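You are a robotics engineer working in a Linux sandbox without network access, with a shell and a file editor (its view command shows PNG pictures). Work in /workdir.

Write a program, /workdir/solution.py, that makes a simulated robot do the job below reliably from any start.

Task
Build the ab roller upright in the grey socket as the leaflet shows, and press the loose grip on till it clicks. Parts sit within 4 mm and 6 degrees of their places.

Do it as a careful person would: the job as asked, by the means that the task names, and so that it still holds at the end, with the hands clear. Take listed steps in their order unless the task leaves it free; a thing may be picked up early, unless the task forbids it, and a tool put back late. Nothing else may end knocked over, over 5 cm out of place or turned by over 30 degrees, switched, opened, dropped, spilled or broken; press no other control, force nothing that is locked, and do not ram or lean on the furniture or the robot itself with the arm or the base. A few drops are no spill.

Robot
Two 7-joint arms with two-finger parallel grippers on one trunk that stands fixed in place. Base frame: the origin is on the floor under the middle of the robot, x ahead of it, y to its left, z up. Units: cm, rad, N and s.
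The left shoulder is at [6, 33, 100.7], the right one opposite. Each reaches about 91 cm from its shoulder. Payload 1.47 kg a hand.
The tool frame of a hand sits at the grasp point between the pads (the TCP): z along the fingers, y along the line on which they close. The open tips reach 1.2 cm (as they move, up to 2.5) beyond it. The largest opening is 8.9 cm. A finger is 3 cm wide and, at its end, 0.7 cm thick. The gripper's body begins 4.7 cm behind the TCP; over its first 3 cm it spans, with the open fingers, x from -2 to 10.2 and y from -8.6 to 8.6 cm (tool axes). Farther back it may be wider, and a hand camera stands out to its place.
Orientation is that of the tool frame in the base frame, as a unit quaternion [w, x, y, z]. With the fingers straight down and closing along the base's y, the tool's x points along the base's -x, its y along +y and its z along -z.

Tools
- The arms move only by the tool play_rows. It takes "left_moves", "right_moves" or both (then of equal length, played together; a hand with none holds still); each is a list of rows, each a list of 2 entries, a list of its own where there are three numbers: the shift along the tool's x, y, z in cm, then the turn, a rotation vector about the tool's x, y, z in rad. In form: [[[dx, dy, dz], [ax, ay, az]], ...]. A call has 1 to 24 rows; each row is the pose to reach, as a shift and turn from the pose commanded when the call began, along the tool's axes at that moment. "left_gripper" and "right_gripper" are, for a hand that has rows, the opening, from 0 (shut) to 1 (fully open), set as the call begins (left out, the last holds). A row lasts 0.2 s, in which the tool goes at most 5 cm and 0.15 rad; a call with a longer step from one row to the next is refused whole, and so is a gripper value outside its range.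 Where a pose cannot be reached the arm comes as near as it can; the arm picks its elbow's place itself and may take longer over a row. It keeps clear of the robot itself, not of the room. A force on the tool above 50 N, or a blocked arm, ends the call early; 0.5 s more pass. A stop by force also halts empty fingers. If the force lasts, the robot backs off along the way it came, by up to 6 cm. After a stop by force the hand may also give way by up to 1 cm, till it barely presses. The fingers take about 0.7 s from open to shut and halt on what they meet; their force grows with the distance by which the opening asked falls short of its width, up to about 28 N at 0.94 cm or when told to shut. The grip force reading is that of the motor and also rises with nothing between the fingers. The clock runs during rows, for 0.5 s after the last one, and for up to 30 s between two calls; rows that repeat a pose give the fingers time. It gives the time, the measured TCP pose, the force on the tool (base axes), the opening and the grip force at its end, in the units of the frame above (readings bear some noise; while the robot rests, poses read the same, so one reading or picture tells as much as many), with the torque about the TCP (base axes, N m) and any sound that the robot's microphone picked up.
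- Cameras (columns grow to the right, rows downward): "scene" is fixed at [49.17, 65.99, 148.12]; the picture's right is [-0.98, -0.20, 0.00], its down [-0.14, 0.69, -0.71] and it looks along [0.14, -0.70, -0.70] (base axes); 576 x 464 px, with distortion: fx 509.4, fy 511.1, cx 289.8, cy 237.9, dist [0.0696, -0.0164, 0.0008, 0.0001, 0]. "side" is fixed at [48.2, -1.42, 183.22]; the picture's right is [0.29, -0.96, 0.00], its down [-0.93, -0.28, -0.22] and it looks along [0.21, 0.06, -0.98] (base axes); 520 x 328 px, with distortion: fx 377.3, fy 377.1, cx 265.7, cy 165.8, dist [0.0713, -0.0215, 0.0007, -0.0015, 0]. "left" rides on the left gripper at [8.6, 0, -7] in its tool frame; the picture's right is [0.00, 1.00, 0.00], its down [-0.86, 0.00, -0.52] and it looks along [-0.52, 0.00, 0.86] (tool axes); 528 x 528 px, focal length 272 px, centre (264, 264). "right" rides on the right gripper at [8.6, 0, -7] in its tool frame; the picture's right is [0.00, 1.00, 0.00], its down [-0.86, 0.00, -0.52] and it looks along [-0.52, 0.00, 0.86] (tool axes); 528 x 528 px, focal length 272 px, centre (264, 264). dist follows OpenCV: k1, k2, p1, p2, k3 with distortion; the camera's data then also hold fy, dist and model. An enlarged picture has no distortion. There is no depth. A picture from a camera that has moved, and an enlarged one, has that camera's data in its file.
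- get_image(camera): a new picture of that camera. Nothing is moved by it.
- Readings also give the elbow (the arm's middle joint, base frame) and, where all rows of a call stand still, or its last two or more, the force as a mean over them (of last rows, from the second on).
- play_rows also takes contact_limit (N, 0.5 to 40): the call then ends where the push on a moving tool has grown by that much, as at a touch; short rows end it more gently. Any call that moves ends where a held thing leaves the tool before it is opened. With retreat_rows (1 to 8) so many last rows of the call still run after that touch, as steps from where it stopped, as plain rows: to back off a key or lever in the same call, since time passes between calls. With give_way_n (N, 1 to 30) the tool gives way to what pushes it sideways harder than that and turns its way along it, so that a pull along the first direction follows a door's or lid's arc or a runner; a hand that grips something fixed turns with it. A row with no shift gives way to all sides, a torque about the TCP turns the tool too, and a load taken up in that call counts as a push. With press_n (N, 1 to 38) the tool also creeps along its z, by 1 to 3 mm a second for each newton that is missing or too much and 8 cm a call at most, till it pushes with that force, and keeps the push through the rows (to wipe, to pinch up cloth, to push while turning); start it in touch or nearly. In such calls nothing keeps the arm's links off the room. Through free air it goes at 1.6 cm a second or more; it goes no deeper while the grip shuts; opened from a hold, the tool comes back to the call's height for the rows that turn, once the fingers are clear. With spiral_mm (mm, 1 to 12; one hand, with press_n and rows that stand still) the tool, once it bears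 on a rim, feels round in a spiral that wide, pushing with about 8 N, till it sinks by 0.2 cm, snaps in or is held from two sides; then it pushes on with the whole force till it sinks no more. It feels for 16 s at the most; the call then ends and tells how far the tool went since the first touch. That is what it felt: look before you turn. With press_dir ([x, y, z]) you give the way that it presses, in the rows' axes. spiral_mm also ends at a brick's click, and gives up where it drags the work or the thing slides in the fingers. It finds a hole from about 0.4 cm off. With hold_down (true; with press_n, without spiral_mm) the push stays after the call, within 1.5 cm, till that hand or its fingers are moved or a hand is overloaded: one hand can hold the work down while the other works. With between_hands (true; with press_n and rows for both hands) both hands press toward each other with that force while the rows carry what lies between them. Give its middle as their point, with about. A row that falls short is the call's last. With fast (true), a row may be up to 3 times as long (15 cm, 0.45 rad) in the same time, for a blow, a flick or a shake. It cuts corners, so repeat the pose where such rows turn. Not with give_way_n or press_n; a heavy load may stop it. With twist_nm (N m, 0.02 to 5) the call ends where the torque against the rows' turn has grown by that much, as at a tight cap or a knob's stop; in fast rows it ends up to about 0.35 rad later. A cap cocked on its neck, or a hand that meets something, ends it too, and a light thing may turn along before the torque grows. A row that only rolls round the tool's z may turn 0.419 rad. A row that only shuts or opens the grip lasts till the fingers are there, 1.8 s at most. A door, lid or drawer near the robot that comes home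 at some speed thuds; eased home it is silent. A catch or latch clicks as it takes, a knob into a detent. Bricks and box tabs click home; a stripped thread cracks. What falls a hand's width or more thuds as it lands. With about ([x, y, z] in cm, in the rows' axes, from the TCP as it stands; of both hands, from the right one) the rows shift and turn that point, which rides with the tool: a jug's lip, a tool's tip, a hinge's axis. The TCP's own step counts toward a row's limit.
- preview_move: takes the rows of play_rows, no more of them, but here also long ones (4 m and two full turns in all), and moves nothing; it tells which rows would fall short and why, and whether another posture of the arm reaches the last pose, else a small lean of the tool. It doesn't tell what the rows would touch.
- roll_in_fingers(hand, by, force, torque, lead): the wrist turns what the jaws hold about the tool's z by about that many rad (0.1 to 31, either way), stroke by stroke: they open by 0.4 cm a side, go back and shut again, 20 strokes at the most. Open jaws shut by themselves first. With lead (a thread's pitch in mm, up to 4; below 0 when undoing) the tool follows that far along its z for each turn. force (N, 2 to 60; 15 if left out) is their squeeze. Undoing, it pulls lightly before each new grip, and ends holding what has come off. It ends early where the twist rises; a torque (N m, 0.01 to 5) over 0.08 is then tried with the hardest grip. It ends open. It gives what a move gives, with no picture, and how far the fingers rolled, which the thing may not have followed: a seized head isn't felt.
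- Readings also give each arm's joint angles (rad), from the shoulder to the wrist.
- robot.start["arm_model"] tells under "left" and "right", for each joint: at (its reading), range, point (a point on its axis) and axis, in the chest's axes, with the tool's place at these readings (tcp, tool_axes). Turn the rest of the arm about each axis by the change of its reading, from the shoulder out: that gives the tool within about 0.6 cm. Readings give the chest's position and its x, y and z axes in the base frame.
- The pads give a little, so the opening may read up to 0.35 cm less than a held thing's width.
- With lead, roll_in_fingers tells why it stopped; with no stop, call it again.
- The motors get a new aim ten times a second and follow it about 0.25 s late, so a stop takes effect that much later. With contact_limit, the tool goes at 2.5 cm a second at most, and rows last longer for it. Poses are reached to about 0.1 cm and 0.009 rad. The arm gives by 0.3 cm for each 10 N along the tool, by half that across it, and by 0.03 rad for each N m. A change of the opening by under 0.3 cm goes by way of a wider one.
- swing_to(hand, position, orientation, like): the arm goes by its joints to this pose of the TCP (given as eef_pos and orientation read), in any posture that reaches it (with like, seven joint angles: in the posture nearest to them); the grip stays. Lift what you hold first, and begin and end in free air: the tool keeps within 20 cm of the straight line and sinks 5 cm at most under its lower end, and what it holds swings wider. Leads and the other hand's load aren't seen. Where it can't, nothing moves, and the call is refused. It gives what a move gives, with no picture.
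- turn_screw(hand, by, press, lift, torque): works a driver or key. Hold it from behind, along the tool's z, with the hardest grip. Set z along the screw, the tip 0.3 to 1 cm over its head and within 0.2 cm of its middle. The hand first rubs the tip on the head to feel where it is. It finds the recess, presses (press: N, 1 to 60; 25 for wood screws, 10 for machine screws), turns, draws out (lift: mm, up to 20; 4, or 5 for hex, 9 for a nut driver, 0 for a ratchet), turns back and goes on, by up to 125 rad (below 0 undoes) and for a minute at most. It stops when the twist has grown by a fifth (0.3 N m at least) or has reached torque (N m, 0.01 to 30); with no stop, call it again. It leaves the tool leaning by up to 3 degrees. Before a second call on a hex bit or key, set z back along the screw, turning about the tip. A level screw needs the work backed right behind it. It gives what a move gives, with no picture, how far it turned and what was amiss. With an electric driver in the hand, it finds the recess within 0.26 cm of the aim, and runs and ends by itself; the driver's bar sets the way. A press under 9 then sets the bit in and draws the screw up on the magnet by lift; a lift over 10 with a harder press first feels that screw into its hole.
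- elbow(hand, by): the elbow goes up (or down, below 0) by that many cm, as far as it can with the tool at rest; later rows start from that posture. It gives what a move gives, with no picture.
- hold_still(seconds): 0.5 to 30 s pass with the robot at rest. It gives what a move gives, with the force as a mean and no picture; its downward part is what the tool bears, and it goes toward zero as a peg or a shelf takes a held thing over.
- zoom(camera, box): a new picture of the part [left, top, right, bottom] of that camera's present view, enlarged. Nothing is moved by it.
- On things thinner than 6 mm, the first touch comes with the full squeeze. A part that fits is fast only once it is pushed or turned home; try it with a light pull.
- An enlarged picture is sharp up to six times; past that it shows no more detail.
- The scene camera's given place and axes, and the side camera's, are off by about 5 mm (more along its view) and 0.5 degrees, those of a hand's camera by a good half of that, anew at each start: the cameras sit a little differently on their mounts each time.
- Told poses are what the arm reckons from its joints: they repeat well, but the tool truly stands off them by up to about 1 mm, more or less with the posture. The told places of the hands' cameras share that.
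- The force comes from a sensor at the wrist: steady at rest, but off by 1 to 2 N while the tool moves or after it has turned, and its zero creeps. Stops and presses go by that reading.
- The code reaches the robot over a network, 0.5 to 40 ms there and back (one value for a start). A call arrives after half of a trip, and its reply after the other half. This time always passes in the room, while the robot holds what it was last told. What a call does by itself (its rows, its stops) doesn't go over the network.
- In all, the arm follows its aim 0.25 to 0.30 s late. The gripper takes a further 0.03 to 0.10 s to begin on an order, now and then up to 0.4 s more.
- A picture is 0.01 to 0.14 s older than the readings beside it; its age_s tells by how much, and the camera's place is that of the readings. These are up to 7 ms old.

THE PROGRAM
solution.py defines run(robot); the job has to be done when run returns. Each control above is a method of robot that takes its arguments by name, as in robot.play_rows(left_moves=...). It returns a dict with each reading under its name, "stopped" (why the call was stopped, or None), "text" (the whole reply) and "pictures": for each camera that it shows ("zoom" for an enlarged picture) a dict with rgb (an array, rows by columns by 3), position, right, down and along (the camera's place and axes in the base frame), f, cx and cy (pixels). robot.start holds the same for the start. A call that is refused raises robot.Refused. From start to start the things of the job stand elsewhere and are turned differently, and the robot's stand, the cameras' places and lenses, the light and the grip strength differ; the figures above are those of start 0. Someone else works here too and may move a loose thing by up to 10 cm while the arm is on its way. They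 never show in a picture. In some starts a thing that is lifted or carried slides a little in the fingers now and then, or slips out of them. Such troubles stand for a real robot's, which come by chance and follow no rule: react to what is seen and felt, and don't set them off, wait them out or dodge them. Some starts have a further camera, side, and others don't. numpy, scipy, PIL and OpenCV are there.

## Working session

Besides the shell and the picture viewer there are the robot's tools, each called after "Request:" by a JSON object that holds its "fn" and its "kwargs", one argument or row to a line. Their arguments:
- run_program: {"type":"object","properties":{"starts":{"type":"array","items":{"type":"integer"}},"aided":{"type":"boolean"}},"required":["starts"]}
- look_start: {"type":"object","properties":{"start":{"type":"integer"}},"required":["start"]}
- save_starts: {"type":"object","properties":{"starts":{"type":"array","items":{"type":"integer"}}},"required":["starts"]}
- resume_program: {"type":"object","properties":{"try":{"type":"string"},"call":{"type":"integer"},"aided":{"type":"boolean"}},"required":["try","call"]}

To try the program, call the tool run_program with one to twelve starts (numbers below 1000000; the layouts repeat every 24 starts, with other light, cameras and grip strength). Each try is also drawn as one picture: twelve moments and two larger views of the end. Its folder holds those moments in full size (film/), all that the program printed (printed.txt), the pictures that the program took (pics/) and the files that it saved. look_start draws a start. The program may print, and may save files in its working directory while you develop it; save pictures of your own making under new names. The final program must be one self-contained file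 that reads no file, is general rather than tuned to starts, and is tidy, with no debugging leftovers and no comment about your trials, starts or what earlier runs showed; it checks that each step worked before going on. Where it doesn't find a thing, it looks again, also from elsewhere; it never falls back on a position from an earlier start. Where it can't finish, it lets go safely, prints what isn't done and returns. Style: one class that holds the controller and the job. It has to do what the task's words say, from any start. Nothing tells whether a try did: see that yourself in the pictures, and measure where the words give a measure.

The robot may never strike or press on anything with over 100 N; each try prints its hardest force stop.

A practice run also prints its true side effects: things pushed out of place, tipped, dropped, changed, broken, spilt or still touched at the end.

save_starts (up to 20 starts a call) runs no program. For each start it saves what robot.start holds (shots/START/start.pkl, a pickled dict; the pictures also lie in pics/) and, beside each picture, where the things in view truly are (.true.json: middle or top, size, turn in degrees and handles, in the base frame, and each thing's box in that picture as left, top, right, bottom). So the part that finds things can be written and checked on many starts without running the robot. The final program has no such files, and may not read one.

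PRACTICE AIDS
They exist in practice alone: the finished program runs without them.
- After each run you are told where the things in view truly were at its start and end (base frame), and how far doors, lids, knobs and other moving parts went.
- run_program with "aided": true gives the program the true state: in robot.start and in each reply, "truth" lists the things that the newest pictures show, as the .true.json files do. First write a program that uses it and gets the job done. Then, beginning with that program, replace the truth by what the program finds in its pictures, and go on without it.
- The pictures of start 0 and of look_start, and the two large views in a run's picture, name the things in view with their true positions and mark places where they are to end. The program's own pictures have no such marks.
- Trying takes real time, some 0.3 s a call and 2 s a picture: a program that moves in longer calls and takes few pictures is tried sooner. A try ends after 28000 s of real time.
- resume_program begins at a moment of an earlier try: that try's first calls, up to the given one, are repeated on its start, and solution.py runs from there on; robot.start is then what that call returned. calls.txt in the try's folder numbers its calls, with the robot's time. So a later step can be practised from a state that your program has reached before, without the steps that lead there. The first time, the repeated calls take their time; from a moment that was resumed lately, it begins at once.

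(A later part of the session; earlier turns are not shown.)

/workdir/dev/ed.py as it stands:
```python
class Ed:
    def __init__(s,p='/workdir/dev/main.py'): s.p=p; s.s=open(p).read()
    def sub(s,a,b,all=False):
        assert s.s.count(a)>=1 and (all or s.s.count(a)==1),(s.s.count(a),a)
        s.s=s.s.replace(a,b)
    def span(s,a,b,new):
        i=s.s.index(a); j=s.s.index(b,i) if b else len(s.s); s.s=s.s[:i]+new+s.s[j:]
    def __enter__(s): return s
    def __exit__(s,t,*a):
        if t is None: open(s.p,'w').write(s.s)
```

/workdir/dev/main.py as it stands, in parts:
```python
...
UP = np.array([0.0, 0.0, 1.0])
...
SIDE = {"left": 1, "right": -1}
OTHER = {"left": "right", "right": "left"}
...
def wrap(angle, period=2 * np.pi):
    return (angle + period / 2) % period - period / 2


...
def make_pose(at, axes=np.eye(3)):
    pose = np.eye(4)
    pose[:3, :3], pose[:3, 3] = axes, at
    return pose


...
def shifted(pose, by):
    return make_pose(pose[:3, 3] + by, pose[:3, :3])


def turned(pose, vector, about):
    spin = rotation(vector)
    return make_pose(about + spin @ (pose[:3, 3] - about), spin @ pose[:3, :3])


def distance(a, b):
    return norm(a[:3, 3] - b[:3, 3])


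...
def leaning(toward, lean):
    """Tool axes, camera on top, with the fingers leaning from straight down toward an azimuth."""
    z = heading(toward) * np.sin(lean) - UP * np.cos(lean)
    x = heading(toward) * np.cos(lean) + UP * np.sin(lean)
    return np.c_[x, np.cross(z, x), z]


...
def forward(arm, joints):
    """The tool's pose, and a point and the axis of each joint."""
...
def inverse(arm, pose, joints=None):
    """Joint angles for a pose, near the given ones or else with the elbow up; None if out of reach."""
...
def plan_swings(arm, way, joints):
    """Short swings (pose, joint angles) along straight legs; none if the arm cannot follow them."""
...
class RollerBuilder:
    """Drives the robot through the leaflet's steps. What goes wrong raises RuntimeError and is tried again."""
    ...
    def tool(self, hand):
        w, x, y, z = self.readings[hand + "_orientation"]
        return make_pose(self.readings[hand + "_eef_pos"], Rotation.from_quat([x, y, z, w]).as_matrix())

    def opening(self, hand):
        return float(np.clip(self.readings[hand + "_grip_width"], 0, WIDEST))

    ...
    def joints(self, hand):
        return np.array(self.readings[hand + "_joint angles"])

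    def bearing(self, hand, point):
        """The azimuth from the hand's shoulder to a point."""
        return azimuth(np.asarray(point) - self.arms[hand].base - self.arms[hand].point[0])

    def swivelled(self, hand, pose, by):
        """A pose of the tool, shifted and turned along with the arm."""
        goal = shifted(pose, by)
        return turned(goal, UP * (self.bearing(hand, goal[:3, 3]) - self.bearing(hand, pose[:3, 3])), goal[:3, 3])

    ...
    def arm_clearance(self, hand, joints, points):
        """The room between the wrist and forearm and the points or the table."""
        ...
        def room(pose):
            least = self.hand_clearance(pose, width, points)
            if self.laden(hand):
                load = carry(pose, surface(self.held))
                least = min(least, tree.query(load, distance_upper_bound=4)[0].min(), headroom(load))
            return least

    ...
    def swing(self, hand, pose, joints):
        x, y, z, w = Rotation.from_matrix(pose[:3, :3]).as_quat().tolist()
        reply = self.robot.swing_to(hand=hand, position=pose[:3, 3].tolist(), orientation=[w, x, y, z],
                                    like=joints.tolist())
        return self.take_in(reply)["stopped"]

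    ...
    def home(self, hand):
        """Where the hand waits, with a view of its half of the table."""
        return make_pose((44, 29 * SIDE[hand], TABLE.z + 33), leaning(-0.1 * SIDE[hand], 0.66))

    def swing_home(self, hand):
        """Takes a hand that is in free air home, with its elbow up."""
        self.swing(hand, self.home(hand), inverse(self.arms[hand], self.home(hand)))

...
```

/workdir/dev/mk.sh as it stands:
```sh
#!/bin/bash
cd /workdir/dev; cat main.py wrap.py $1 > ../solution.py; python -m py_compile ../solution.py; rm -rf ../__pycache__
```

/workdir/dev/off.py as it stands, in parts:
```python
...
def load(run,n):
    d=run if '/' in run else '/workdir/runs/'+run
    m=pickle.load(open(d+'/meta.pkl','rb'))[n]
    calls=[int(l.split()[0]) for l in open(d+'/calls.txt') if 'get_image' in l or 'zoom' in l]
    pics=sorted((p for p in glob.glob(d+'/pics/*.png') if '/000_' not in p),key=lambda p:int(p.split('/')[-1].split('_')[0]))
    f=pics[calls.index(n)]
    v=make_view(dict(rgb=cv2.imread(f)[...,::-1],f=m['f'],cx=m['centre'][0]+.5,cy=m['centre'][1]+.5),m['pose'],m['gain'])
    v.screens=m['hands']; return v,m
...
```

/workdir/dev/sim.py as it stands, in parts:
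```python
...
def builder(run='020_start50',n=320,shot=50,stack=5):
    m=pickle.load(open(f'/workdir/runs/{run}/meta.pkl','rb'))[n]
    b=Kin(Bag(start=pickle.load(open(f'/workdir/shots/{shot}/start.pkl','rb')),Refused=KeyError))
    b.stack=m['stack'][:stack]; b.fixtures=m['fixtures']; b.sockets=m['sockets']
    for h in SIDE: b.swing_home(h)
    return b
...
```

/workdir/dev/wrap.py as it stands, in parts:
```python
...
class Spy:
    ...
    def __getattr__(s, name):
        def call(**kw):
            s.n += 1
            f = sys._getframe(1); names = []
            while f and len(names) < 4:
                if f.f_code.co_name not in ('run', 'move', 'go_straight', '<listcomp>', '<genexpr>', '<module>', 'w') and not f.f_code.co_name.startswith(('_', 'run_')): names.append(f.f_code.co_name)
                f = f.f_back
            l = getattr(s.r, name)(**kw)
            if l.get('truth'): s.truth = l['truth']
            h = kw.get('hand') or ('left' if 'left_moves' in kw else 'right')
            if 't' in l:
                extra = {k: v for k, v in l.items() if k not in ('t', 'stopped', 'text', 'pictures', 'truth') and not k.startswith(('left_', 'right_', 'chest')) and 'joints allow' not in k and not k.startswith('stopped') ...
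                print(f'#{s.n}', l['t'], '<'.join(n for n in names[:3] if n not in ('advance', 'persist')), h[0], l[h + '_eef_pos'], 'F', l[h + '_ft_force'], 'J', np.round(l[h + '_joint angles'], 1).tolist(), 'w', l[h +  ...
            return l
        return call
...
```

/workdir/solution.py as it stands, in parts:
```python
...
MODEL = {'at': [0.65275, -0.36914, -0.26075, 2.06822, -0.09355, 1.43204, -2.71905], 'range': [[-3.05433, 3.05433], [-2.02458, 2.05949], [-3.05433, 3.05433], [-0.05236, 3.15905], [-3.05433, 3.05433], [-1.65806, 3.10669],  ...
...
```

Request:
{"fn": "resume_program", "kwargs": {
  "try": "025_start77",
  "call": 263,
  "aided": true
}}

```text
start 77: the program ran to its end; ended at 386 s after 12 calls; force stops 1, the hardest at 50 N; side effects: roller grip is still touched; roller grip does not stay where it was left; picture: runs/027_start77/film.png
truly, at the start (base frame, cm): roller axle middle [57.7, 9.9, 77.5], turned -4.0 degrees; spacer ring middle [54.4, -15.7, 74.5], turned -36.0 degrees; roller wheel middle [76.3, 25.3, 75.5], turned -142.0 degrees; roller wheel middle [77.3, -27.3, 75.5], turned -38.0 degrees; spacer ring middle [61.4, -23.0, 74.5], turned -56.0 degrees; roller grip middle [62.6, -45.7, 79.2], turned -90.0 degrees; axle rest middle [57.9, 12.0, 75.7], turned -94.0 degrees
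truly, at the end (base frame, cm): roller axle middle [71.0, -6.0, 88.5], turned -26.0 degrees; spacer ring middle [71.0, -5.9, 86.5], turned -34.0 degrees; roller wheel middle [71.0, -6.0, 91.5], turned -162.0 degrees; roller wheel middle [71.0, -6.0, 88.5], turned -17.0 degrees; spacer ring middle [71.0, -6.0, 93.5], turned -44.0 degrees; roller grip middle [64.4, -5.9, 119.9], turned -52.0 degrees; axle rest middle [57.8, 12.0, 75.7], turned -94.0 degrees
```

```bash
cd /workdir; cut -c1-260 runs/027_start77/printed.txt
```

```text
start 374.2 R [68.24, -22.52, 112.54] [0.31, -0.0, -0.1, 2.17, 0.27, -0.14, -0.26] F [-1.0, 3.5, 0.8] | L [44.14, 29.09, 107.05] [0.11, -0.82, -0.0, 2.69, -0.01, 0.62, 0.0] None
swing 375.4 R [68.13, -22.28, 112.76] [0.32, -0.0, -0.09, 2.16, 0.38, -0.13, -0.36] F [-1.1, 4.8, 1.9] | L [46.26, 23.25, 108.86] [0.22, -0.74, 0.02, 2.66, -0.01, 0.47, 0.06] None
swing 377.1 R [68.12, -22.19, 113.19] [0.34, -0.0, -0.07, 2.14, 0.58, -0.12, -0.54] F [-0.9, 4.9, 5.0] | L [48.38, 17.46, 110.5] [0.32, -0.63, 0.04, 2.62, -0.04, 0.3, 0.12] None
swing 378.1 R [68.0, -21.87, 113.25] [0.34, -0.0, -0.07, 2.14, 0.6, -0.12, -0.56] F [-2.0, 9.8, 6.2] | L [50.46, 11.93, 112.54] [0.36, -0.49, 0.08, 2.54, -0.02, 0.13, 0.12] None
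swing 379.0 R [68.27, -23.71, 111.19] [0.32, 0.01, -0.09, 2.16, 0.57, -0.13, -0.54] F [1.0, -3.4, -9.3] | L [52.75, 6.1, 114.47] [0.38, -0.34, 0.13, 2.44, -0.03, -0.03, 0.12] None
swing 379.9 R [68.4, -26.3, 108.9] [0.31, 0.02, -0.1, 2.18, 0.65, -0.13, -0.61] F [3.6, -23.7, -17.1] | L [55.28, -0.36, 116.01] [0.41, -0.17, 0.17, 2.3, -0.06, -0.16, 0.11] None
swing 380.9 R [66.44, -21.53, 109.69] [0.34, -0.01, -0.04, 2.18, 0.8, -0.09, -0.75] F [-6.6, 11.2, -10.9] | L [56.61, -6.79, 116.89] [0.49, 0.02, 0.17, 2.14, -0.03, -0.28, 0.02] None
swing 381.9 R [66.06, -23.94, 107.89] [0.33, -0.02, -0.06, 2.21, 0.79, -0.09, -0.74] F [-5.1, -4.8, -12.8] | L [57.9, -2.58, 114.03] [0.45, 0.01, 0.13, 2.24, -0.05, -0.35, 0.04] None
swing 382.5 R [68.33, -23.56, 110.3] [0.33, 0.02, -0.07, 2.18, 0.57, -0.18, -0.54] F [9.8, -30.1, -18.7] | L [58.34, -2.08, 115.04] [0.45, -0.01, 0.14, 2.24, -0.01, -0.36, 0.01] stopped (right hand): the force on the tool passed its limit at 50 N (the readings
swing 383.4 R [63.42, -5.17, 122.87] [0.43, -0.04, 0.11, 2.03, 0.55, -0.16, -0.55] F [-12.2, 26.4, 22.6] | L [61.38, 8.59, 109.91] [0.36, 0.02, 0.05, 2.36, -0.03, -0.48, 0.03] None
t: 383.4
left_eef_pos: [61.38, 8.59, 109.91]
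left_orientation: [0.125, 0.794, -0.169, 0.57]
left_ft_force: [-1.3, -1.7, 1.1]
left_moment: [0.08, 0.04, 0.17]
left_grip_width: 8.88
left_gripper_force: 0.1
left_joint angles: [0.36, 0.016, 0.051, 2.361, -0.033, -0.478, 0.028]
left_elbow: [11.19, 30.71, 129.89]
right_eef_pos: [63.42, -5.17, 122.87]
right_orientation: [-0.124, 0.776, 0.19, 0.588]
right_ft_force: [-12.2, 26.4, 22.6]
right_moment: [-1.55, 1.47, -2.5]
right_grip_width: 2.92
right_gripper_force: 24.0
right_joint angles: [0.429, -0.042, 0.108, 2.033, 0.552, -0.164, -0.546]
right_elbow: [9.42, -30.8, 130.2]
chest position: [-0.19, 0.33, 100.7]
chest axes: [[1.0, 0.0002, 0.002], [-0.0002, 1.0, -0.0037], [-0.002, 0.0037, 1.0]]
stops so far: 1, the hardest at 50 N
hold 384.4 R [64.73, -9.83, 119.1] [0.33, -0.04, 0.13, 2.1, 0.52, -0.19, -0.51] F [-4.2, 1.6, -0.7] | L [61.71, 9.69, 110.24] [0.35, 0.01, 0.04, 2.36, -0.04, -0.48, 0.03] None
hold 385.4 R [66.63, -12.18, 117.6] [0.41, -0.01, 0.03, 2.08, 0.58, -0.17, -0.55] F [8.8, -18.2, -13.4] | L [61.96, 7.82, 109.32] [0.36, 0.02, 0.05, 2.36, -0.05, -0.47, 0.04] None
hold 386.4 R [63.54, -5.95, 121.95] [0.4, -0.04, 0.12, 2.05, 0.54, -0.17, -0.53] F [-13.4, 22.8, 16.3] | L [61.41, 9.01, 109.79] [0.36, 0.02, 0.05, 2.36, -0.03, -0.48, 0.02] None
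                                                                                                                                                                                                                                                                    
```

View /workdir/runs/027_start77/film.png

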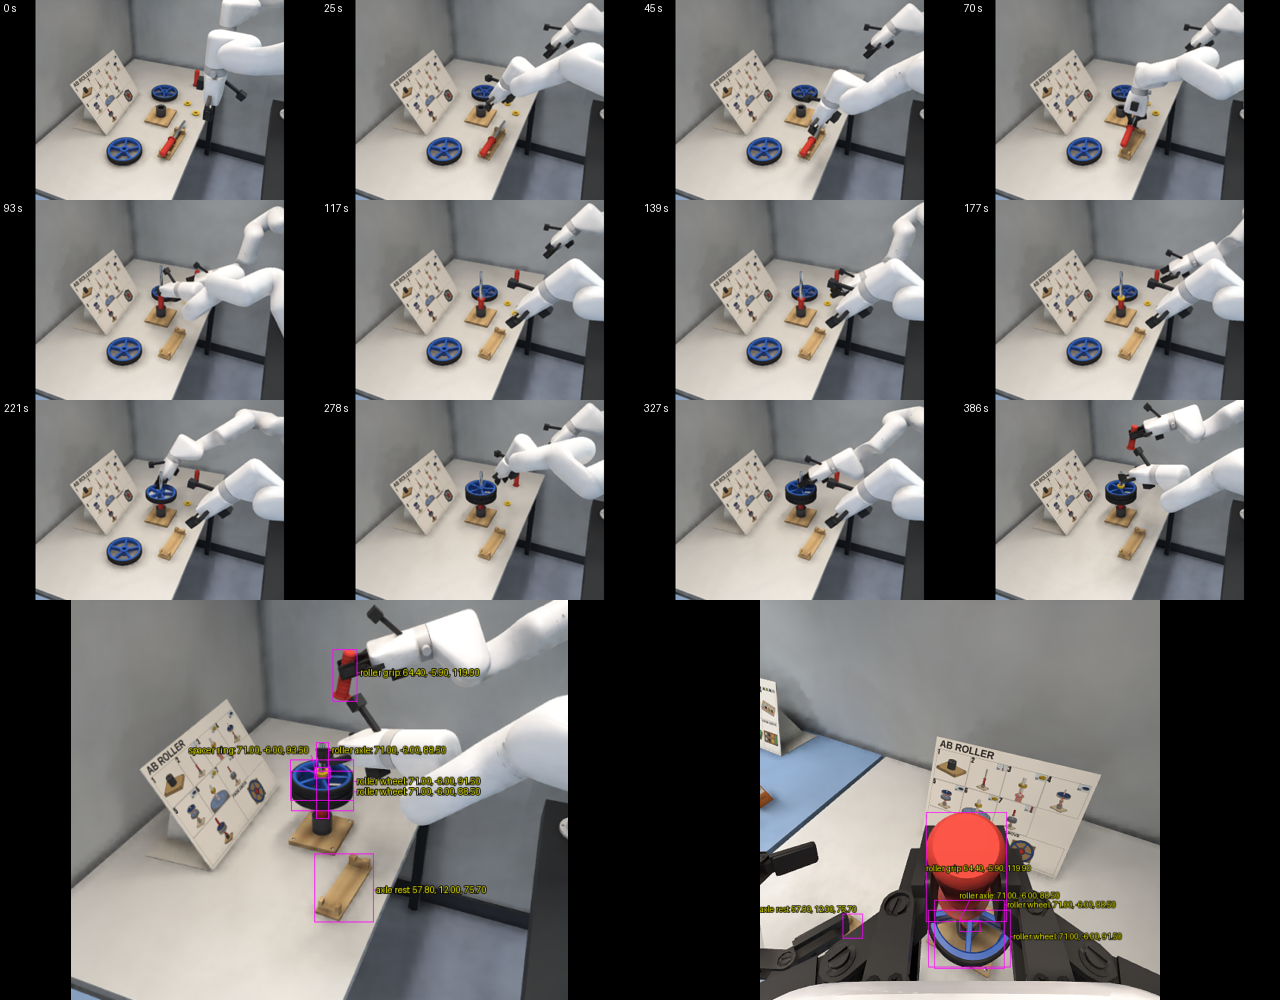

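```bash
cd /workdir; cat > dev/exp1.py <<'E'

def run(robot):
    B = RollerBuilder(robot)
    for h in SIDE: B.swing_home(h)
    arm = B.arms['right']
    for skew in (0.04, -0.08):
      for j2, j6 in ((0, -0.14), (0.04, -0.14), (0.08, -0.14), (0.14, -0.14), (-0.05, -0.14), (-0.1, -0.14), (0, -0.25), (0, -0.35), (0, -0.5), (0, -0.03), (0, 0.1), (0, 0.25)):
        goal = forward(arm, np.array([0.0, j2, 0, 2.17, 0, j6, 0]))[0]
        goal = turned(goal, UP * skew, goal[:3, 3])
        for s in plan_swings(arm, [B.tool('right'), goal], B.joints('right')): B.swing('right', *s)
        out = []; F0 = np.array(B.readings['right_ft_force']); J0 = B.joints('right').round(2).tolist()
        far = shifted(B.home('left'), (3, -6, 2))
        for i in range(10):
            p = far if i % 2 == 0 else B.home('left')
            B.swing('left', p, inverse(B.arms['left'], p))
            out.append(round(float(distance(B.tool('right'), goal)), 1))
            if out[-1] > 1.5: break
        print(skew, j2, j6, J0, B.joints('right').round(2).tolist(), out)
        B.swing_home('right')
    print(' ' * 2500)
E
cat dev/main.py dev/exp1.py > solution.py
```

```text
(no output)
```

Request:
{"fn": "run_program", "kwargs": {
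  "starts": [77],
  "aided": true
}}

```text
start 77: the program ran to its end; ended at 295 s after 261 calls; force stops 0; side effects: none; picture: runs/028_start77/film.png
truly, at the start (base frame, cm): roller axle middle [57.7, 9.9, 77.5], turned -4.0 degrees; spacer ring middle [54.4, -15.7, 74.5], turned -36.0 degrees; roller wheel middle [76.3, 25.3, 75.5], turned -142.0 degrees; roller wheel middle [77.3, -27.3, 75.5], turned -38.0 degrees; spacer ring middle [61.4, -23.0, 74.5], turned -56.0 degrees; roller grip middle [62.6, -45.7, 79.2], turned -90.0 degrees; axle rest middle [57.9, 12.0, 75.7], turned -94.0 degrees
truly, at the end (base frame, cm): roller axle middle [57.7, 9.9, 77.5], turned -4.0 degrees; spacer ring middle [54.4, -15.7, 74.5], turned -36.0 degrees; roller wheel middle [76.3, 25.3, 75.5], turned -142.0 degrees; roller wheel middle [77.3, -27.3, 75.5], turned -38.0 degrees; spacer ring middle [61.4, -23.0, 74.5], turned -56.0 degrees; roller grip middle [62.6, -45.7, 79.2], turned -90.0 degrees; axle rest middle [57.9, 12.0, 75.7], turned -94.0 degrees
```

```bash
cd /workdir; cut -c1-200 runs/028_start77/printed.txt
```

```text
0.04 0 -0.14 [0.11, -0.83, -0.0, 2.7, -0.01, 0.61, 0.01] [0.11, -0.83, -0.0, 2.7, -0.01, 0.61, 0.01] [26.4]
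0.04 0.04 -0.14 [-0.05, 0.05, 0.17, 2.08, 0.9, -0.1, -0.86] [-0.05, 0.05, 0.18, 2.08, 0.92, -0.1, -0.88] [0.0, 0.1, 0.1, 0.0, 0.1, 0.0, 0.0, 0.0, 0.0, 0.0]
0.04 0.08 -0.14 [-0.07, 0.09, 0.19, 2.09, 0.85, -0.11, -0.82] [-0.07, 0.09, 0.19, 2.09, 0.85, -0.11, -0.82] [0.0, 0.0, 0.0, 0.0, 0.1, 0.0, 0.1, 0.0, 0.1, 0.1]
0.04 0.14 -0.14 [-0.35, 0.15, 0.38, 2.17, 0.11, -0.13, -0.16] [-0.36, 0.15, 0.38, 2.17, 0.11, -0.14, -0.16] [0.0, 0.0, 0.1, 0.0, 0.0, 0.0, 0.0, 0.0, 0.0, 0.0]
0.04 -0.05 -0.14 [0.25, -0.04, -0.13, 2.09, 0.87, -0.11, -0.84] [0.26, -0.04, -0.13, 2.09, 0.88, -0.11, -0.84] [0.1, 0.0, 0.1, 0.0, 0.0, 0.0, 0.0, 0.0, 0.0, 0.0]
0.04 -0.1 -0.14 [0.42, -0.11, -0.33, 2.14, 0.51, -0.13, -0.52] [0.43, -0.1, -0.33, 2.14, 0.52, -0.13, -0.52] [0.1, 0.0, 0.0, 0.0, 0.1, 0.0, 0.0, 0.0, 0.0, 0.0]
0.04 0 -0.25 [0.09, -0.83, 0.01, 2.7, 0.0, 0.61, 0.0] [0.09, -0.82, 0.01, 2.69, 0.0, 0.61, 0.0] [27.4]
0.04 0 -0.35 [0.22, 0.01, -0.31, 2.15, -0.38, -0.36, 0.32] [0.22, 0.01, -0.31, 2.15, -0.38, -0.36, 0.32] [0.0, 0.0, 0.0, 0.0, 0.1, 0.0, 0.0, 0.0, 0.1, 0.0]
0.04 0 -0.5 [0.16, 0.0, -0.23, 2.16, -0.24, -0.5, 0.2] [0.16, 0.0, -0.23, 2.16, -0.24, -0.5, 0.2] [0.0, 0.0, 0.0, 0.0, 0.0, 0.0, 0.0, 0.0, 0.1, 0.0]
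0.04 0 -0.03 [0.22, 0.0, -0.18, 2.15, 0.37, -0.01, -0.36] [0.22, 0.0, -0.17, 2.16, 0.35, -0.01, -0.35] [0.1, 0.1, 0.1, 0.1, 0.1, 0.1, 0.1, 0.1, 0.1, 0.1]
0.04 0 0.1 [0.1, 0.0, -0.09, 2.16, 0.2, 0.11, -0.21] [0.1, -0.0, -0.09, 2.17, 0.2, 0.1, -0.21] [0.1, 0.1, 0.1, 0.1, 0.1, 0.1, 0.1, 0.1, 0.1, 0.1]
0.04 0 0.25 [0.08, 0.0, -0.07, 2.17, 0.11, 0.25, -0.14] [0.08, -0.0, -0.07, 2.17, 0.11, 0.25, -0.14] [0.1, 0.1, 0.1, 0.1, 0.1, 0.1, 0.1, 0.1, 0.1, 0.0]
-0.08 0 -0.14 [0.09, -0.83, 0.02, 2.7, 0.02, 0.61, -0.01] [0.08, -0.83, 0.02, 2.7, 0.02, 0.61, -0.01] [26.4]
-0.08 0.04 -0.14 [0.09, -0.83, 0.02, 2.7, 0.02, 0.61, -0.01] [0.09, -0.83, 0.02, 2.7, 0.02, 0.61, -0.01] [26.3]
-0.08 0.08 -0.14 [0.09, -0.83, 0.02, 2.7, 0.02, 0.61, -0.01] [0.09, -0.83, 0.02, 2.7, 0.02, 0.61, -0.01] [26.5]
-0.08 0.14 -0.14 [0.52, 0.16, -0.61, 2.15, -0.44, -0.12, 0.52] [0.52, 0.16, -0.6, 2.14, -0.44, -0.12, 0.52] [0.0, 0.0, 0.0, 0.1, 0.1, 0.0, 0.1, 0.0, 0.1, 0.0]
-0.08 -0.05 -0.14 [0.1, -0.83, 0.0, 2.7, 0.01, 0.61, -0.0] [0.1, -0.83, 0.0, 2.7, 0.0, 0.61, -0.0] [26.7]
-0.08 -0.1 -0.14 [-0.61, -0.11, 0.48, 2.08, -0.88, -0.09, 0.9] [-0.66, -0.11, 0.52, 2.08, -0.93, -0.1, 0.95] [0.0, 0.1, 0.0, 0.1, 0.0, 0.1, 0.1, 0.0, 0.0, 0.0]
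-0.08 0 -0.25 [0.1, -0.83, 0.01, 2.7, 0.0, 0.61, 0.0] [0.1, -0.83, 0.01, 2.69, 0.0, 0.62, 0.0] [27.5]
-0.08 0 -0.35 [0.1, -0.83, 0.0, 2.69, 0.0, 0.62, 0.0] [0.1, -0.83, 0.0, 2.69, 0.0, 0.62, 0.0] [28.4]
-0.08 0 -0.5 [-0.24, 0.01, 0.37, 2.14, 0.42, -0.52, -0.36] [-0.24, 0.01, 0.37, 2.14, 0.42, -0.52, -0.36] [0.1, 0.1, 0.0, 0.0, 0.0, 0.0, 0.0, 0.1, 0.1, 0.0]
-0.08 0 -0.03 [-0.27, 0.0, 0.2, 2.13, -0.64, 0.01, 0.64] [-0.26, 0.0, 0.2, 2.13, -0.64, 0.01, 0.64] [0.1, 0.1, 0.1, 0.1, 0.1, 0.1, 0.1, 0.1, 0.1, 0.1]
-0.08 0 0.1 [-0.18, 0.0, 0.15, 2.15, -0.36, 0.12, 0.39] [-0.18, 0.0, 0.15, 2.16, -0.36, 0.12, 0.39] [0.0, 0.1, 0.0, 0.1, 0.0, 0.1, 0.1, 0.0, 0.0, 0.1]
-0.08 0 0.25 [-0.08, 0.0, 0.08, 2.16, -0.2, 0.26, 0.26] [-0.08, 0.0, 0.08, 2.17, -0.21, 0.26, 0.26] [0.0, 0.0, 0.0, 0.1, 0.0, 0.1, 0.0, 0.0, 0.0, 0.0]
                                                                                                                                                                                                        
```

```bash
cd /workdir; export PYTHONPATH=dev:$PYTHONPATH; python -B - <<'E' > dev/exp1_data.py
import pickle,numpy as np
s=pickle.load(open('shots/0/start.pkl','rb'))
print('MODEL =',s['arm_model'])
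E
cat > dev/exp1.py <<'E'

def run(robot):
    st = dict(robot.start, arm_model=MODEL, pictures={h: dict(rgb=np.zeros((528,528,3)), f=272, cx=264, cy=264) for h in SIDE})
    B = RollerBuilder(Bag(start=st, Refused=robot.Refused)); B.robot = robot
    arm = B.arms['right']
    safe = B.tool('right'); safe = B.swivelled('right', safe, np.array([-4, -5, -5]))
    for j2, j6 in ((0, -0.14), (0.03, -0.14), (0.06, -0.14), (0.1, -0.14), (-0.05, -0.14), (0, -0.2), (0, -0.28), (0, -0.06), (0, 0.03)):
      for skew in (0, 0.012, -0.02, 0.03):
        like = np.array([0.15, j2, 0, 2.17, 0, j6, 0])
        goal = forward(arm, like)[0]
        goal = turned(goal, UP * skew, goal[:3, 3])
        try: B.swing('right', goal, like)
        except robot.Refused as e: print(skew, j2, j6, 'refused'); continue
        out = []; J0 = B.joints('right').round(2).tolist()
        far = shifted(B.home('left'), (3, -6, 2))
        for i in range(10):
            p = far if i % 2 == 0 else B.home('left')
            B.swing('left', p, inverse(B.arms['left'], p))
            out.append(round(float(distance(B.tool('right'), goal)), 1))
            if out[-1] > 1.2: break
        print(skew, j2, j6, J0, B.joints('right').round(2).tolist(), out, B.opening('right'))
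        for i in range(2): B.swing('right', safe, inverse(arm, safe))
    print(' ' * 2500)
E
cat dev/main.py dev/exp1_data.py dev/exp1.py > solution.py
```

```text
(no output)
```

Request:
{"fn": "resume_program", "kwargs": {
  "try": "025_start77",
  "call": 262,
  "aided": true
}}

```text
start 77: the program ran to its end; ended at 948 s after 426 calls; force stops 0; side effects: roller grip is still touched; picture: runs/029_start77/film.png
truly, at the start (base frame, cm): roller axle middle [57.7, 9.9, 77.5], turned -4.0 degrees; spacer ring middle [54.4, -15.7, 74.5], turned -36.0 degrees; roller wheel middle [76.3, 25.3, 75.5], turned -142.0 degrees; roller wheel middle [77.3, -27.3, 75.5], turned -38.0 degrees; spacer ring middle [61.4, -23.0, 74.5], turned -56.0 degrees; roller grip middle [62.6, -45.7, 79.2], turned -90.0 degrees; axle rest middle [57.9, 12.0, 75.7], turned -94.0 degrees
truly, at the end (base frame, cm): roller axle middle [71.0, -6.0, 88.5], turned -26.0 degrees; spacer ring middle [71.0, -5.9, 86.5], turned -34.0 degrees; roller wheel middle [71.0, -6.0, 91.5], turned -162.0 degrees; roller wheel middle [71.0, -6.0, 88.5], turned -17.0 degrees; spacer ring middle [71.0, -6.0, 93.5], turned -44.0 degrees; roller grip middle [63.4, -33.9, 105.5], turned -77.0 degrees; axle rest middle [57.8, 12.0, 75.7], turned -94.0 degrees
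```

```bash
cd /workdir; cut -c1-200 runs/029_start77/printed.txt | tr -d ','
```

```text
0 0 -0.14 [0.16 -0.0 0.0 2.17 0.1 -0.14 -0.09] [0.16 -0.0 0.0 2.17 0.1 -0.14 -0.09] [0.2 0.1 0.0 0.0 0.0 0.0 0.0 0.0 0.0 0.0] 2.92
0.012 0 -0.14 [0.01 0.0 0.2 2.15 0.32 -0.13 -0.29] [0.0 0.0 0.24 2.14 0.55 -0.14 -0.51] [0.1 0.3 0.4 0.4 0.3 0.2 0.2 0.3 0.1 0.2] 2.92
-0.02 0 -0.14 [0.32 0.01 -0.25 2.14 -0.49 -0.13 0.46] [0.33 0.01 -0.29 2.11 -0.72 -0.12 0.68] [0.0 0.0 0.0 0.0 0.0 0.0 0.0 0.0 0.0 0.0] 2.92
0.03 0 -0.14 [-0.06 0.01 0.32 2.11 0.71 -0.11 -0.68] [-0.06 0.01 0.33 2.1 0.8 -0.11 -0.76] [0.0 0.0 0.0 0.0 0.0 0.0 0.0 0.0 0.0 0.0] 2.92
0 0.03 -0.14 [0.08 0.03 0.06 2.17 -0.06 -0.14 0.05] [0.02 0.04 0.15 2.17 0.01 -0.13 -0.01] [0.3 0.7 1.3] 2.92
0.012 0.03 -0.14 [-0.07 0.03 0.24 2.17 0.11 -0.13 -0.11] [-0.18 0.04 0.37 2.16 0.24 -0.13 -0.23] [0.3 0.4 0.3 0.1 0.1 0.3 0.4 0.4 0.2 0.2] 2.92
-0.02 0.03 -0.14 [0.32 0.04 -0.24 2.15 -0.41 -0.14 0.39] [0.44 0.04 -0.38 2.13 -0.58 -0.14 0.55] [0.4 0.0 0.0 0.0 0.1 0.0 0.0 0.0 0.0 0.0] 2.92
0.03 0.03 -0.14 refused
0 0.06 -0.14 [0.07 0.06 0.07 2.17 -0.06 -0.13 0.05] [0.08 0.06 0.07 2.17 -0.06 -0.13 0.05] [0.2 0.4 0.5 0.5 0.5 0.5 0.5 0.6 0.4 0.5] 2.92
0.012 0.06 -0.14 [-0.02 0.06 0.19 2.17 0.11 -0.14 -0.12] [-0.12 0.06 0.29 2.17 0.14 -0.15 -0.14] [0.1 0.1 0.2 0.3 0.4 0.4 0.1 0.2 0.2 0.4] 2.92
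-0.02 0.06 -0.14 [0.34 0.06 -0.24 2.16 -0.28 -0.14 0.27] [0.48 0.07 -0.4 2.15 -0.36 -0.14 0.36] [0.2 0.1 0.0 0.0 0.0 0.1 0.0 0.0 0.0 0.1] 2.92
0.03 0.06 -0.14 [-0.2 0.07 0.41 2.16 0.3 -0.14 -0.31] [-0.31 0.07 0.53 2.16 0.35 -0.14 -0.36] [0.0 0.0 0.0 0.0 0.0 0.1 0.0 0.0 0.0 0.0] 2.92
0 0.1 -0.14 [0.16 0.1 -0.02 2.17 -0.1 -0.14 0.09] [0.16 0.1 -0.04 2.17 -0.1 -0.14 0.1] [0.0 0.1 0.0 0.0 0.1 0.0 0.1 0.2 0.1 0.3] 2.92
0.012 0.1 -0.14 [0.05 0.1 0.1 2.17 0.05 -0.14 -0.05] [-0.0 0.1 0.16 2.17 0.06 -0.14 -0.07] [0.4 0.1 0.1 0.0 0.0 0.1 0.1 0.1 0.0 0.0] 2.92
-0.02 0.1 -0.14 [0.37 0.1 -0.23 2.17 -0.07 -0.14 0.09] [0.38 0.1 -0.24 2.17 -0.07 -0.14 0.09] [0.0 0.0 0.0 0.0 0.0 0.0 0.0 0.1 0.0 0.0] 2.92
0.03 0.1 -0.14 [-0.19 0.11 0.39 2.16 0.26 -0.13 -0.28] [-0.21 0.11 0.41 2.16 0.27 -0.13 -0.3] [0.1 0.0 0.0 0.0 0.1 0.0 0.0 0.0 0.0 0.0] 2.92
0 -0.05 -0.14 [0.15 -0.05 -0.01 2.17 -0.05 -0.14 0.05] [0.22 -0.05 -0.1 2.17 -0.0 -0.14 0.0] [0.6 1.2 2.8] 2.92
0.012 -0.05 -0.14 [0.36 -0.05 -0.22 2.17 -0.0 -0.14 -0.01] [0.48 -0.05 -0.32 2.17 0.06 -0.14 -0.08] [0.2 0.3 0.4 0.4 0.2 0.1 0.2 0.0 0.0 0.0] 2.92
-0.02 -0.05 -0.14 [-0.27 -0.06 0.4 2.17 -0.11 -0.13 0.12] [-0.34 -0.06 0.45 2.17 -0.14 -0.13 0.16] [0.1 0.0 0.1 0.0 0.1 0.0 0.0 0.1 0.1 0.0] 2.92
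0.03 -0.05 -0.14 [0.64 -0.06 -0.44 2.16 0.28 -0.13 -0.3] [0.76 -0.06 -0.54 2.16 0.35 -0.14 -0.36] [0.0 0.0 0.0 0.0 0.1 0.0 0.0 0.0 0.0 0.0] 2.92
0 0 -0.2 [0.05 0.0 0.1 2.17 -0.03 -0.2 0.03] [0.06 0.0 0.1 2.17 0.09 -0.2 -0.08] [0.0 0.1 0.0 0.0 0.0 0.0 0.0 0.0 0.0 0.0] 2.92
0.012 0 -0.2 [0.18 0.0 -0.09 2.16 -0.29 -0.2 0.26] [0.1 0.01 -0.05 2.14 -0.55 -0.2 0.49] [0.0 0.0 0.2 0.0 0.0 0.0 0.0 0.0 0.0 0.0] 2.92
-0.02 0 -0.2 [0.04 0.02 0.25 2.1 0.76 -0.21 -0.7] [0.28 0.03 0.04 2.06 0.99 -0.21 -0.91] [0.0 0.0 0.0 0.0 0.1 0.0 0.0 0.0 0.0 0.0] 2.92
0.03 0 -0.2 [-0.41 0.02 0.4 2.07 -0.92 -0.2 0.83] [-0.78 0.04 0.77 2.04 -1.07 -0.18 0.96] [0.0 0.0 0.0 0.1 0.0 0.0 0.0 0.1 0.0 0.0] 2.92
0 0 -0.28 [0.04 0.0 0.13 2.17 0.07 -0.28 -0.06] [0.03 0.0 0.12 2.17 -0.01 -0.28 0.01] [0.1 0.0 0.0 0.0 0.1 0.0 0.0 0.1 0.1 0.1] 2.92
0.012 0 -0.28 [0.08 -0.0 0.03 2.17 -0.18 -0.27 0.16] [0.08 0.0 0.03 2.17 -0.18 -0.29 0.16] [0.2 0.1 0.2 0.1 0.2 0.2 0.2 0.1 0.2 0.1] 2.92
-0.02 0 -0.28 [-0.03 0.0 0.25 2.15 0.33 -0.28 -0.29] [-0.03 0.0 0.25 2.15 0.34 -0.28 -0.3] [0.0 0.0 0.1 0.0 0.0 0.0 0.0 0.0 0.0 0.0] 2.92
0.03 0 -0.28 [0.14 0.0 -0.08 2.15 -0.42 -0.29 0.37] [0.13 0.01 -0.08 2.15 -0.43 -0.28 0.38] [0.0 0.0 0.0 0.1 0.0 0.0 0.0 0.0 0.0 0.0] 2.92
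0 0 -0.06 [0.05 0.0 0.09 2.17 -0.06 -0.06 0.06] [0.06 0.0 0.09 2.16 0.12 -0.05 -0.1] [0.3 1.3] 2.92
0.012 0 -0.06 [0.13 0.0 0.06 2.16 0.22 -0.05 -0.21] [0.13 0.0 0.07 2.17 0.15 -0.06 -0.15] [0.3 1.8] 2.92
-0.02 0 -0.06 [0.18 0.0 -0.06 2.17 -0.23 -0.06 0.23] [0.18 0.0 -0.07 2.16 -0.28 -0.06 0.27] [0.0 0.0 0.0 0.0 0.1 0.0 0.0 0.0 0.0 0.0] 2.92
0.03 0 -0.06 [-0.0 0.0 0.21 2.15 0.38 -0.04 -0.37] [-0.01 0.0 0.21 2.15 0.39 -0.05 -0.37] [0.3 0.3 0.4 0.1 0.4 0.2 0.3 0.2 0.3 0.2] 2.92
0 0 0.03 [0.09 0.0 0.06 2.17 -0.02 0.02 0.02] [0.09 0.0 0.06 2.17 -0.01 0.02 0.01] [0.0 0.0 0.0 0.0 0.0 0.0 0.0 0.0 0.0 0.0] 2.92
0.012 0 0.03 [0.18 0.0 -0.02 2.17 0.06 0.03 -0.06] [0.18 0.0 -0.02 2.17 0.08 0.03 -0.09] [0.1 0.1 0.1 0.1 0.1 0.1 0.1 0.1 0.1 0.1] 2.92
-0.02 0 0.03 [0.15 0.0 -0.01 2.17 -0.12 0.03 0.13] [0.15 0.0 -0.01 2.17 -0.13 0.03 0.14] [0.0 0.1 0.1 0.0 0.1 0.0 0.0 0.0 0.0 0.0] 2.92
0.03 0 0.03 [0.13 0.0 0.04 2.16 0.21 0.04 -0.21] [0.13 0.0 0.04 2.17 0.2 0.03 -0.21] [0.1 0.1 0.0 0.1 0.1 0.0 0.0 0.0 0.1 0.1] 2.92
                                                                                                                                                                                                        
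```

```bash
cd /workdir
cat > dev/dead.py <<'E'
import sys,glob,pickle,re,numpy as np,collections
from main import *
out=collections.defaultdict(list)
for d in sum((sorted(glob.glob(f'/workdir/runs/{a}*')) for a in sys.argv[1:]),[]):
    M=pickle.load(open(d+'/meta.pkl','rb')); txt=open(d+'/printed.txt').read()
    who={int(n):(w,k) for w,k,n in re.findall(r'fit (\w+) (\w+) pic (\d+)',txt)}
    for n,m in M.items():
        for h in SIDE:
            j=m['readings'][h+'_joint angles']; dd=np.hypot(j[1]/.25,(j[5]+.15)/.6)
            p=m['readings'][h+'_eef_pos']
            if dd<1.2: out[who.get(n,('other','')),h,'laden' if m['held'] and m['held'].hand==h else 'empty', 'seat' if np.hypot(p[0]-71,p[1]+6)<3 else ''].append(dd)
for k,v in sorted(out.items()): print(k,len(v),np.percentile(v,[0,10,50,90]).round(2))
E
export PYTHONPATH=dev:$PYTHONPATH; python -B dev/dead.py 022 023 024 025; cat dev/sim.py; cat dev/cover2.py
```

```text
(('find_built_in', 'grip'), 'right', 'empty', '') 20 [0.82 0.82 0.83 0.91]
(('find_built_in', 'ring'), 'right', 'empty', '') 10 [0.55 0.55 0.69 1.13]
(('fit_disc', 'ring'), 'right', 'empty', '') 3 [0.32 0.4  0.7  0.76]
(('fit_disc', 'wheel'), 'left', 'empty', '') 24 [0.65 0.9  1.06 1.15]
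(('fit_disc', 'wheel'), 'right', 'empty', '') 28 [0.33 0.4  0.92 1.17]
(('measure', 'axle'), 'left', 'empty', '') 18 [0.47 0.52 0.95 1.08]
(('measure', 'grip'), 'right', 'empty', '') 29 [0.32 0.41 0.64 0.98]
(('other', ''), 'left', 'empty', '') 52 [0.08 0.28 1.06 1.07]
(('other', ''), 'right', 'empty', '') 100 [0.67 0.72 1.03 1.07]
(('see_held', 'grip'), 'left', 'empty', '') 48 [0.22 0.25 0.53 0.54]
(('see_held', 'grip'), 'right', 'laden', '') 16 [0.01 0.02 0.08 0.55]
(('see_held', 'grip'), 'right', 'laden', 'seat') 22 [0.74 0.82 0.92 0.99]
(('see_held', 'ring'), 'right', 'laden', '') 41 [0.04 0.15 0.18 0.43]
(('see_held', 'ring'), 'right', 'laden', 'seat') 70 [0.94 0.97 1.05 1.14]
(('take', 'grip'), 'right', 'empty', '') 1 [0.24 0.24 0.24 0.24]
"""kinematic stand-in for the robot: exercises planning only"""
from off import *
class Kin(RollerBuilder):
    log=False
    def put(s,h,pose,j):
        s.readings[h+'_eef_pos']=pose[:3,3]; s.readings[h+'_orientation']=np.roll(Rotation.from_matrix(pose[:3,:3]).as_quat(),1); s.readings[h+'_joint angles']=j
        s.worst=np.maximum(getattr(s,'worst',0),np.abs(j))
        if s.log: print(h[0],pose[:3,3],j)
    def swing(s,h,pose,j): s.put(h,pose,j)
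    def move(s,h,*poses,**k):
        j=s.joints(h)
        for p in between([s.tool(h),*poses],3):
            n=inverse(s.arms[h],p,j)
            if n is None: return 'short'
            j=n
        s.put(h,p,j)
    def set_fingers(s,h,o): s.readings[h+'_grip_width']=o
def builder(run='020_start50',n=320,shot=50,stack=5):
    m=pickle.load(open(f'/workdir/runs/{run}/meta.pkl','rb'))[n]
    b=Kin(Bag(start=pickle.load(open(f'/workdir/shots/{shot}/start.pkl','rb')),Refused=KeyError))
    b.stack=m['stack'][:stack]; b.fixtures=m['fixtures']; b.sockets=m['sockets']
    for h in SIDE: b.swing_home(h)
    return b
def pick(b,p):
    b.loose=[p]; plan=b.plan_grasp(p,False); h=plan.hand; pose=plan.stance@plan.grasp
    b.stage='approach'; b.travel(h,shifted(pose,5*plan.out),plan.opening)
    b.set_fingers(h,KINDS[p.kind].width)
    b.held=Bag(kind=p.kind,hand=h,pose=inv(plan.grasp),seat=plan.seat,origin=plan.stance); b.loose=[]
    return plan
from sim import *
import time
kind=sys.argv[1]; n=int(sys.argv[2]); N=int(sys.argv[3]); rng=np.random.default_rng(int(sys.argv[4])); mode=sys.argv[5]
res={}
for i in range(N):
    b=builder(stack=n); tree=cKDTree(b.obstacles())
    while True:
        c=np.array([70,-24,0])+rng.normal(size=3)*(10,14,0); a=rng.uniform(-np.pi,np.pi)
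        if mode=='lie': pose=lying_pose(c+75.8*UP,heading(a))
        elif mode=='edge': a=wrap(a,np.pi)+np.pi; pose=lying_pose(c+75.9*UP+4.75*heading(a),heading(a))
        else: pose=make_pose(c+74*UP,rotation(UP*a))
        p=Bag(kind=kind,pose=pose,support=1,floor=74)
        if mode=='head': p.pose=flipped(p)
        s=surface(p); loc=carry(inv(b.fixtures['socket'].pose),c)
        if tree.query(s)[0].min()>.4 and s[:,0].max()<93 and c[0]>49 and c[1]>-64 and (np.abs(loc[:2])>(7,6)).any(): break
    t=time.time(); r=''; b.worst=0
    try:
        for k in range(3):
            b.stage='plan'; plan=pick(b,p); h=plan.hand
            if plan.seat is None:
                r+='makeshift '; b.stage='put'; place=b.free_spot(); b.put_down(place); p=Bag(kind=kind,pose=place,support=1,floor=74)
                if kind=='grip' and slant(place)>.7: p.pose=lying_pose(middle(p)-.2*UP,place[:3,2])
                b.stage='home'; b.go_home(h); continue
            b.stage='raise'; b.raise_by_socket(); b.stage='cross'; b.travel(h,b.over_seat(b.entry(h)+3.5)); r+='ok'; break
    except RuntimeError as e: r+='FAIL '+b.stage
    res[r]=res.get(r,0)+1; w=np.zeros(7)+b.worst
    if 'FAIL' in r or w[2]>1 or time.time()-t>20: print(c[:2].round(1),int(np.degrees(a)),r,w[2::2],round(time.time()-t,1),flush=True)
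print(kind,mode,res)
```

```bash
cd /workdir; export PYTHONPATH=dev:$PYTHONPATH; cp dev/main.py dev/main_v4.py; python -B - <<'E'
from ed import Ed
with Ed() as e:
    e.span('def suits_rows(postures):','def fingertip', '''def steadiness(joints):
    """How far a posture is from the dead point, where the wrist is straight and the upper arm upright."""
    return np.hypot(joints[1] / 0.25, (joints[5] + 0.15) / 0.6)


def suits_rows(postures):
    """Rows wind the joints up where the wrist turns far, and near the dead point."""
    postures = np.linspace(postures[:-1], postures[1:], 3).reshape(-1, 7)
    return np.ptp(postures[:, 2::2], axis=0).max() < 0.7 and min(map(steadiness, postures)) > 1


''')
    e.sub('''        """Whether the arm can hold the tool at a pose with so much room."""''','''        """Whether the arm can hold the tool at a pose with so much room; at its dead point it would sway."""''')
    e.sub('''        return joints is not None and joints[3] > 0.6 and self.arm_clearance(hand, joints, points) > room
''','''        return (joints is not None and joints[3] > 0.6 and steadiness(joints) > 0.6
                and self.arm_clearance(hand, joints, points) > room)
''')
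E
grep -n -A6 "def suits_rows" dev/main.py; python -B - <<'E'
from sim import *
b=builder(stack=5)
for h in SIDE:
  for lean in (0.5,0.7,0.8,0.9,1.0,1.1,1.2,1.35):
    row=[]
    for z in (94,100,104,108,112,116):
        at=np.array([70.3,-6,z]); j=inverse(b.arms[h],make_pose(at,leaning(b.bearing(h,at),lean))); row.append(round(float(steadiness(j)),2))
    print(h,lean,row)
E
```

```text
191:def suits_rows(postures):
192-    """Rows wind the joints up where the wrist turns far, and near the dead point."""
193-    postures = np.linspace(postures[:-1], postures[1:], 3).reshape(-1, 7)
194-    return np.ptp(postures[:, 2::2], axis=0).max() < 0.7 and min(map(steadiness, postures)) > 1
195-
196-
197-def fingertip(opening):Traceback (most recent call last):
  File "<stdin>", line 7, in <module>
  File "/workdir/dev/main.py", line 188, in steadiness
    return np.hypot(joints[1] / 0.25, (joints[5] + 0.15) / 0.6)
                    ~~~~~~^^^
TypeError: 'NoneType' object is not subscriptable
```

```bash
cd /workdir; export PYTHONPATH=dev:$PYTHONPATH; python -B - <<'E'
from sim import *
b=builder(stack=5)
for h in SIDE:
  for lean in (0.5,0.7,0.8,0.9,1.0,1.1,1.2,1.35):
    row=[]
    for z in (94,100,104,108,112,116):
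        at=np.array([70.3,-6,z]); j=inverse(b.arms[h],make_pose(at,leaning(b.bearing(h,at),lean))); row.append(j is not None and round(float(steadiness(j)),2))
    print(h,lean,row)
E
(python -B dev/cover2.py ring 4 14 1 flat > /tmp/a.txt 2>&1 & python -B dev/cover2.py grip 5 14 1 flat > /tmp/b.txt 2>&1; wait); cat /tmp/a.txt /tmp/b.txt
```

```text
left 0.5 [3.01, 2.98, 3.06, 3.24, 3.61, False]
left 0.7 [2.54, 2.34, 2.29, 2.32, 2.42, 2.62]
left 0.8 [2.45, 2.16, 2.06, 2.02, 2.06, 2.18]
left 0.9 [2.45, 2.09, 1.92, 1.82, 1.79, 1.85]
left 1.0 [2.55, 2.11, 1.88, 1.72, 1.62, 1.61]
left 1.1 [2.73, 2.23, 1.95, 1.73, 1.56, 1.48]
left 1.2 [2.97, 2.43, 2.11, 1.84, 1.62, 1.46]
left 1.35 [3.42, 2.84, 2.48, 2.16, 1.88, 1.64]
right 0.5 [2.21, 2.15, 2.19, 2.3, 2.48, 2.75]
right 0.7 [1.83, 1.6, 1.55, 1.57, 1.66, 1.82]
right 0.8 [1.79, 1.45, 1.33, 1.29, 1.34, 1.45]
right 0.9 [1.84, 1.41, 1.2, 1.09, 1.07, 1.14]
right 1.0 [2.0, 1.48, 1.2, 1.0, 0.89, 0.89]
right 1.1 [2.23, 1.66, 1.33, 1.05, 0.84, 0.73]
right 1.2 [2.53, 1.92, 1.55, 1.23, 0.95, 0.74]
right 1.35 [3.05, 2.41, 2.01, 1.65, 1.31, 1.02]
ring flat {'ok': 14}
[ 79.1 -17.8] -32 ok [0.45 1.64 2.2 ] 25.5
grip flat {'ok': 14}
```

```bash
cd /workdir; export PYTHONPATH=dev:$PYTHONPATH; python -B - <<'E'
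from ed import Ed
with Ed('dev/wrap.py') as e:
    e.sub('''            if 't' in l:
''','''            if 't' in l:
                w = norm(np.array(l[OTHER[h] + '_eef_pos']) - B.readings[OTHER[h] + '_eef_pos'])
                if w > 0.3: print(f'!! idle {OTHER[h]} moved {w:.1f}')
''')
E
dev/mk.sh
```

```text
(no output)
```

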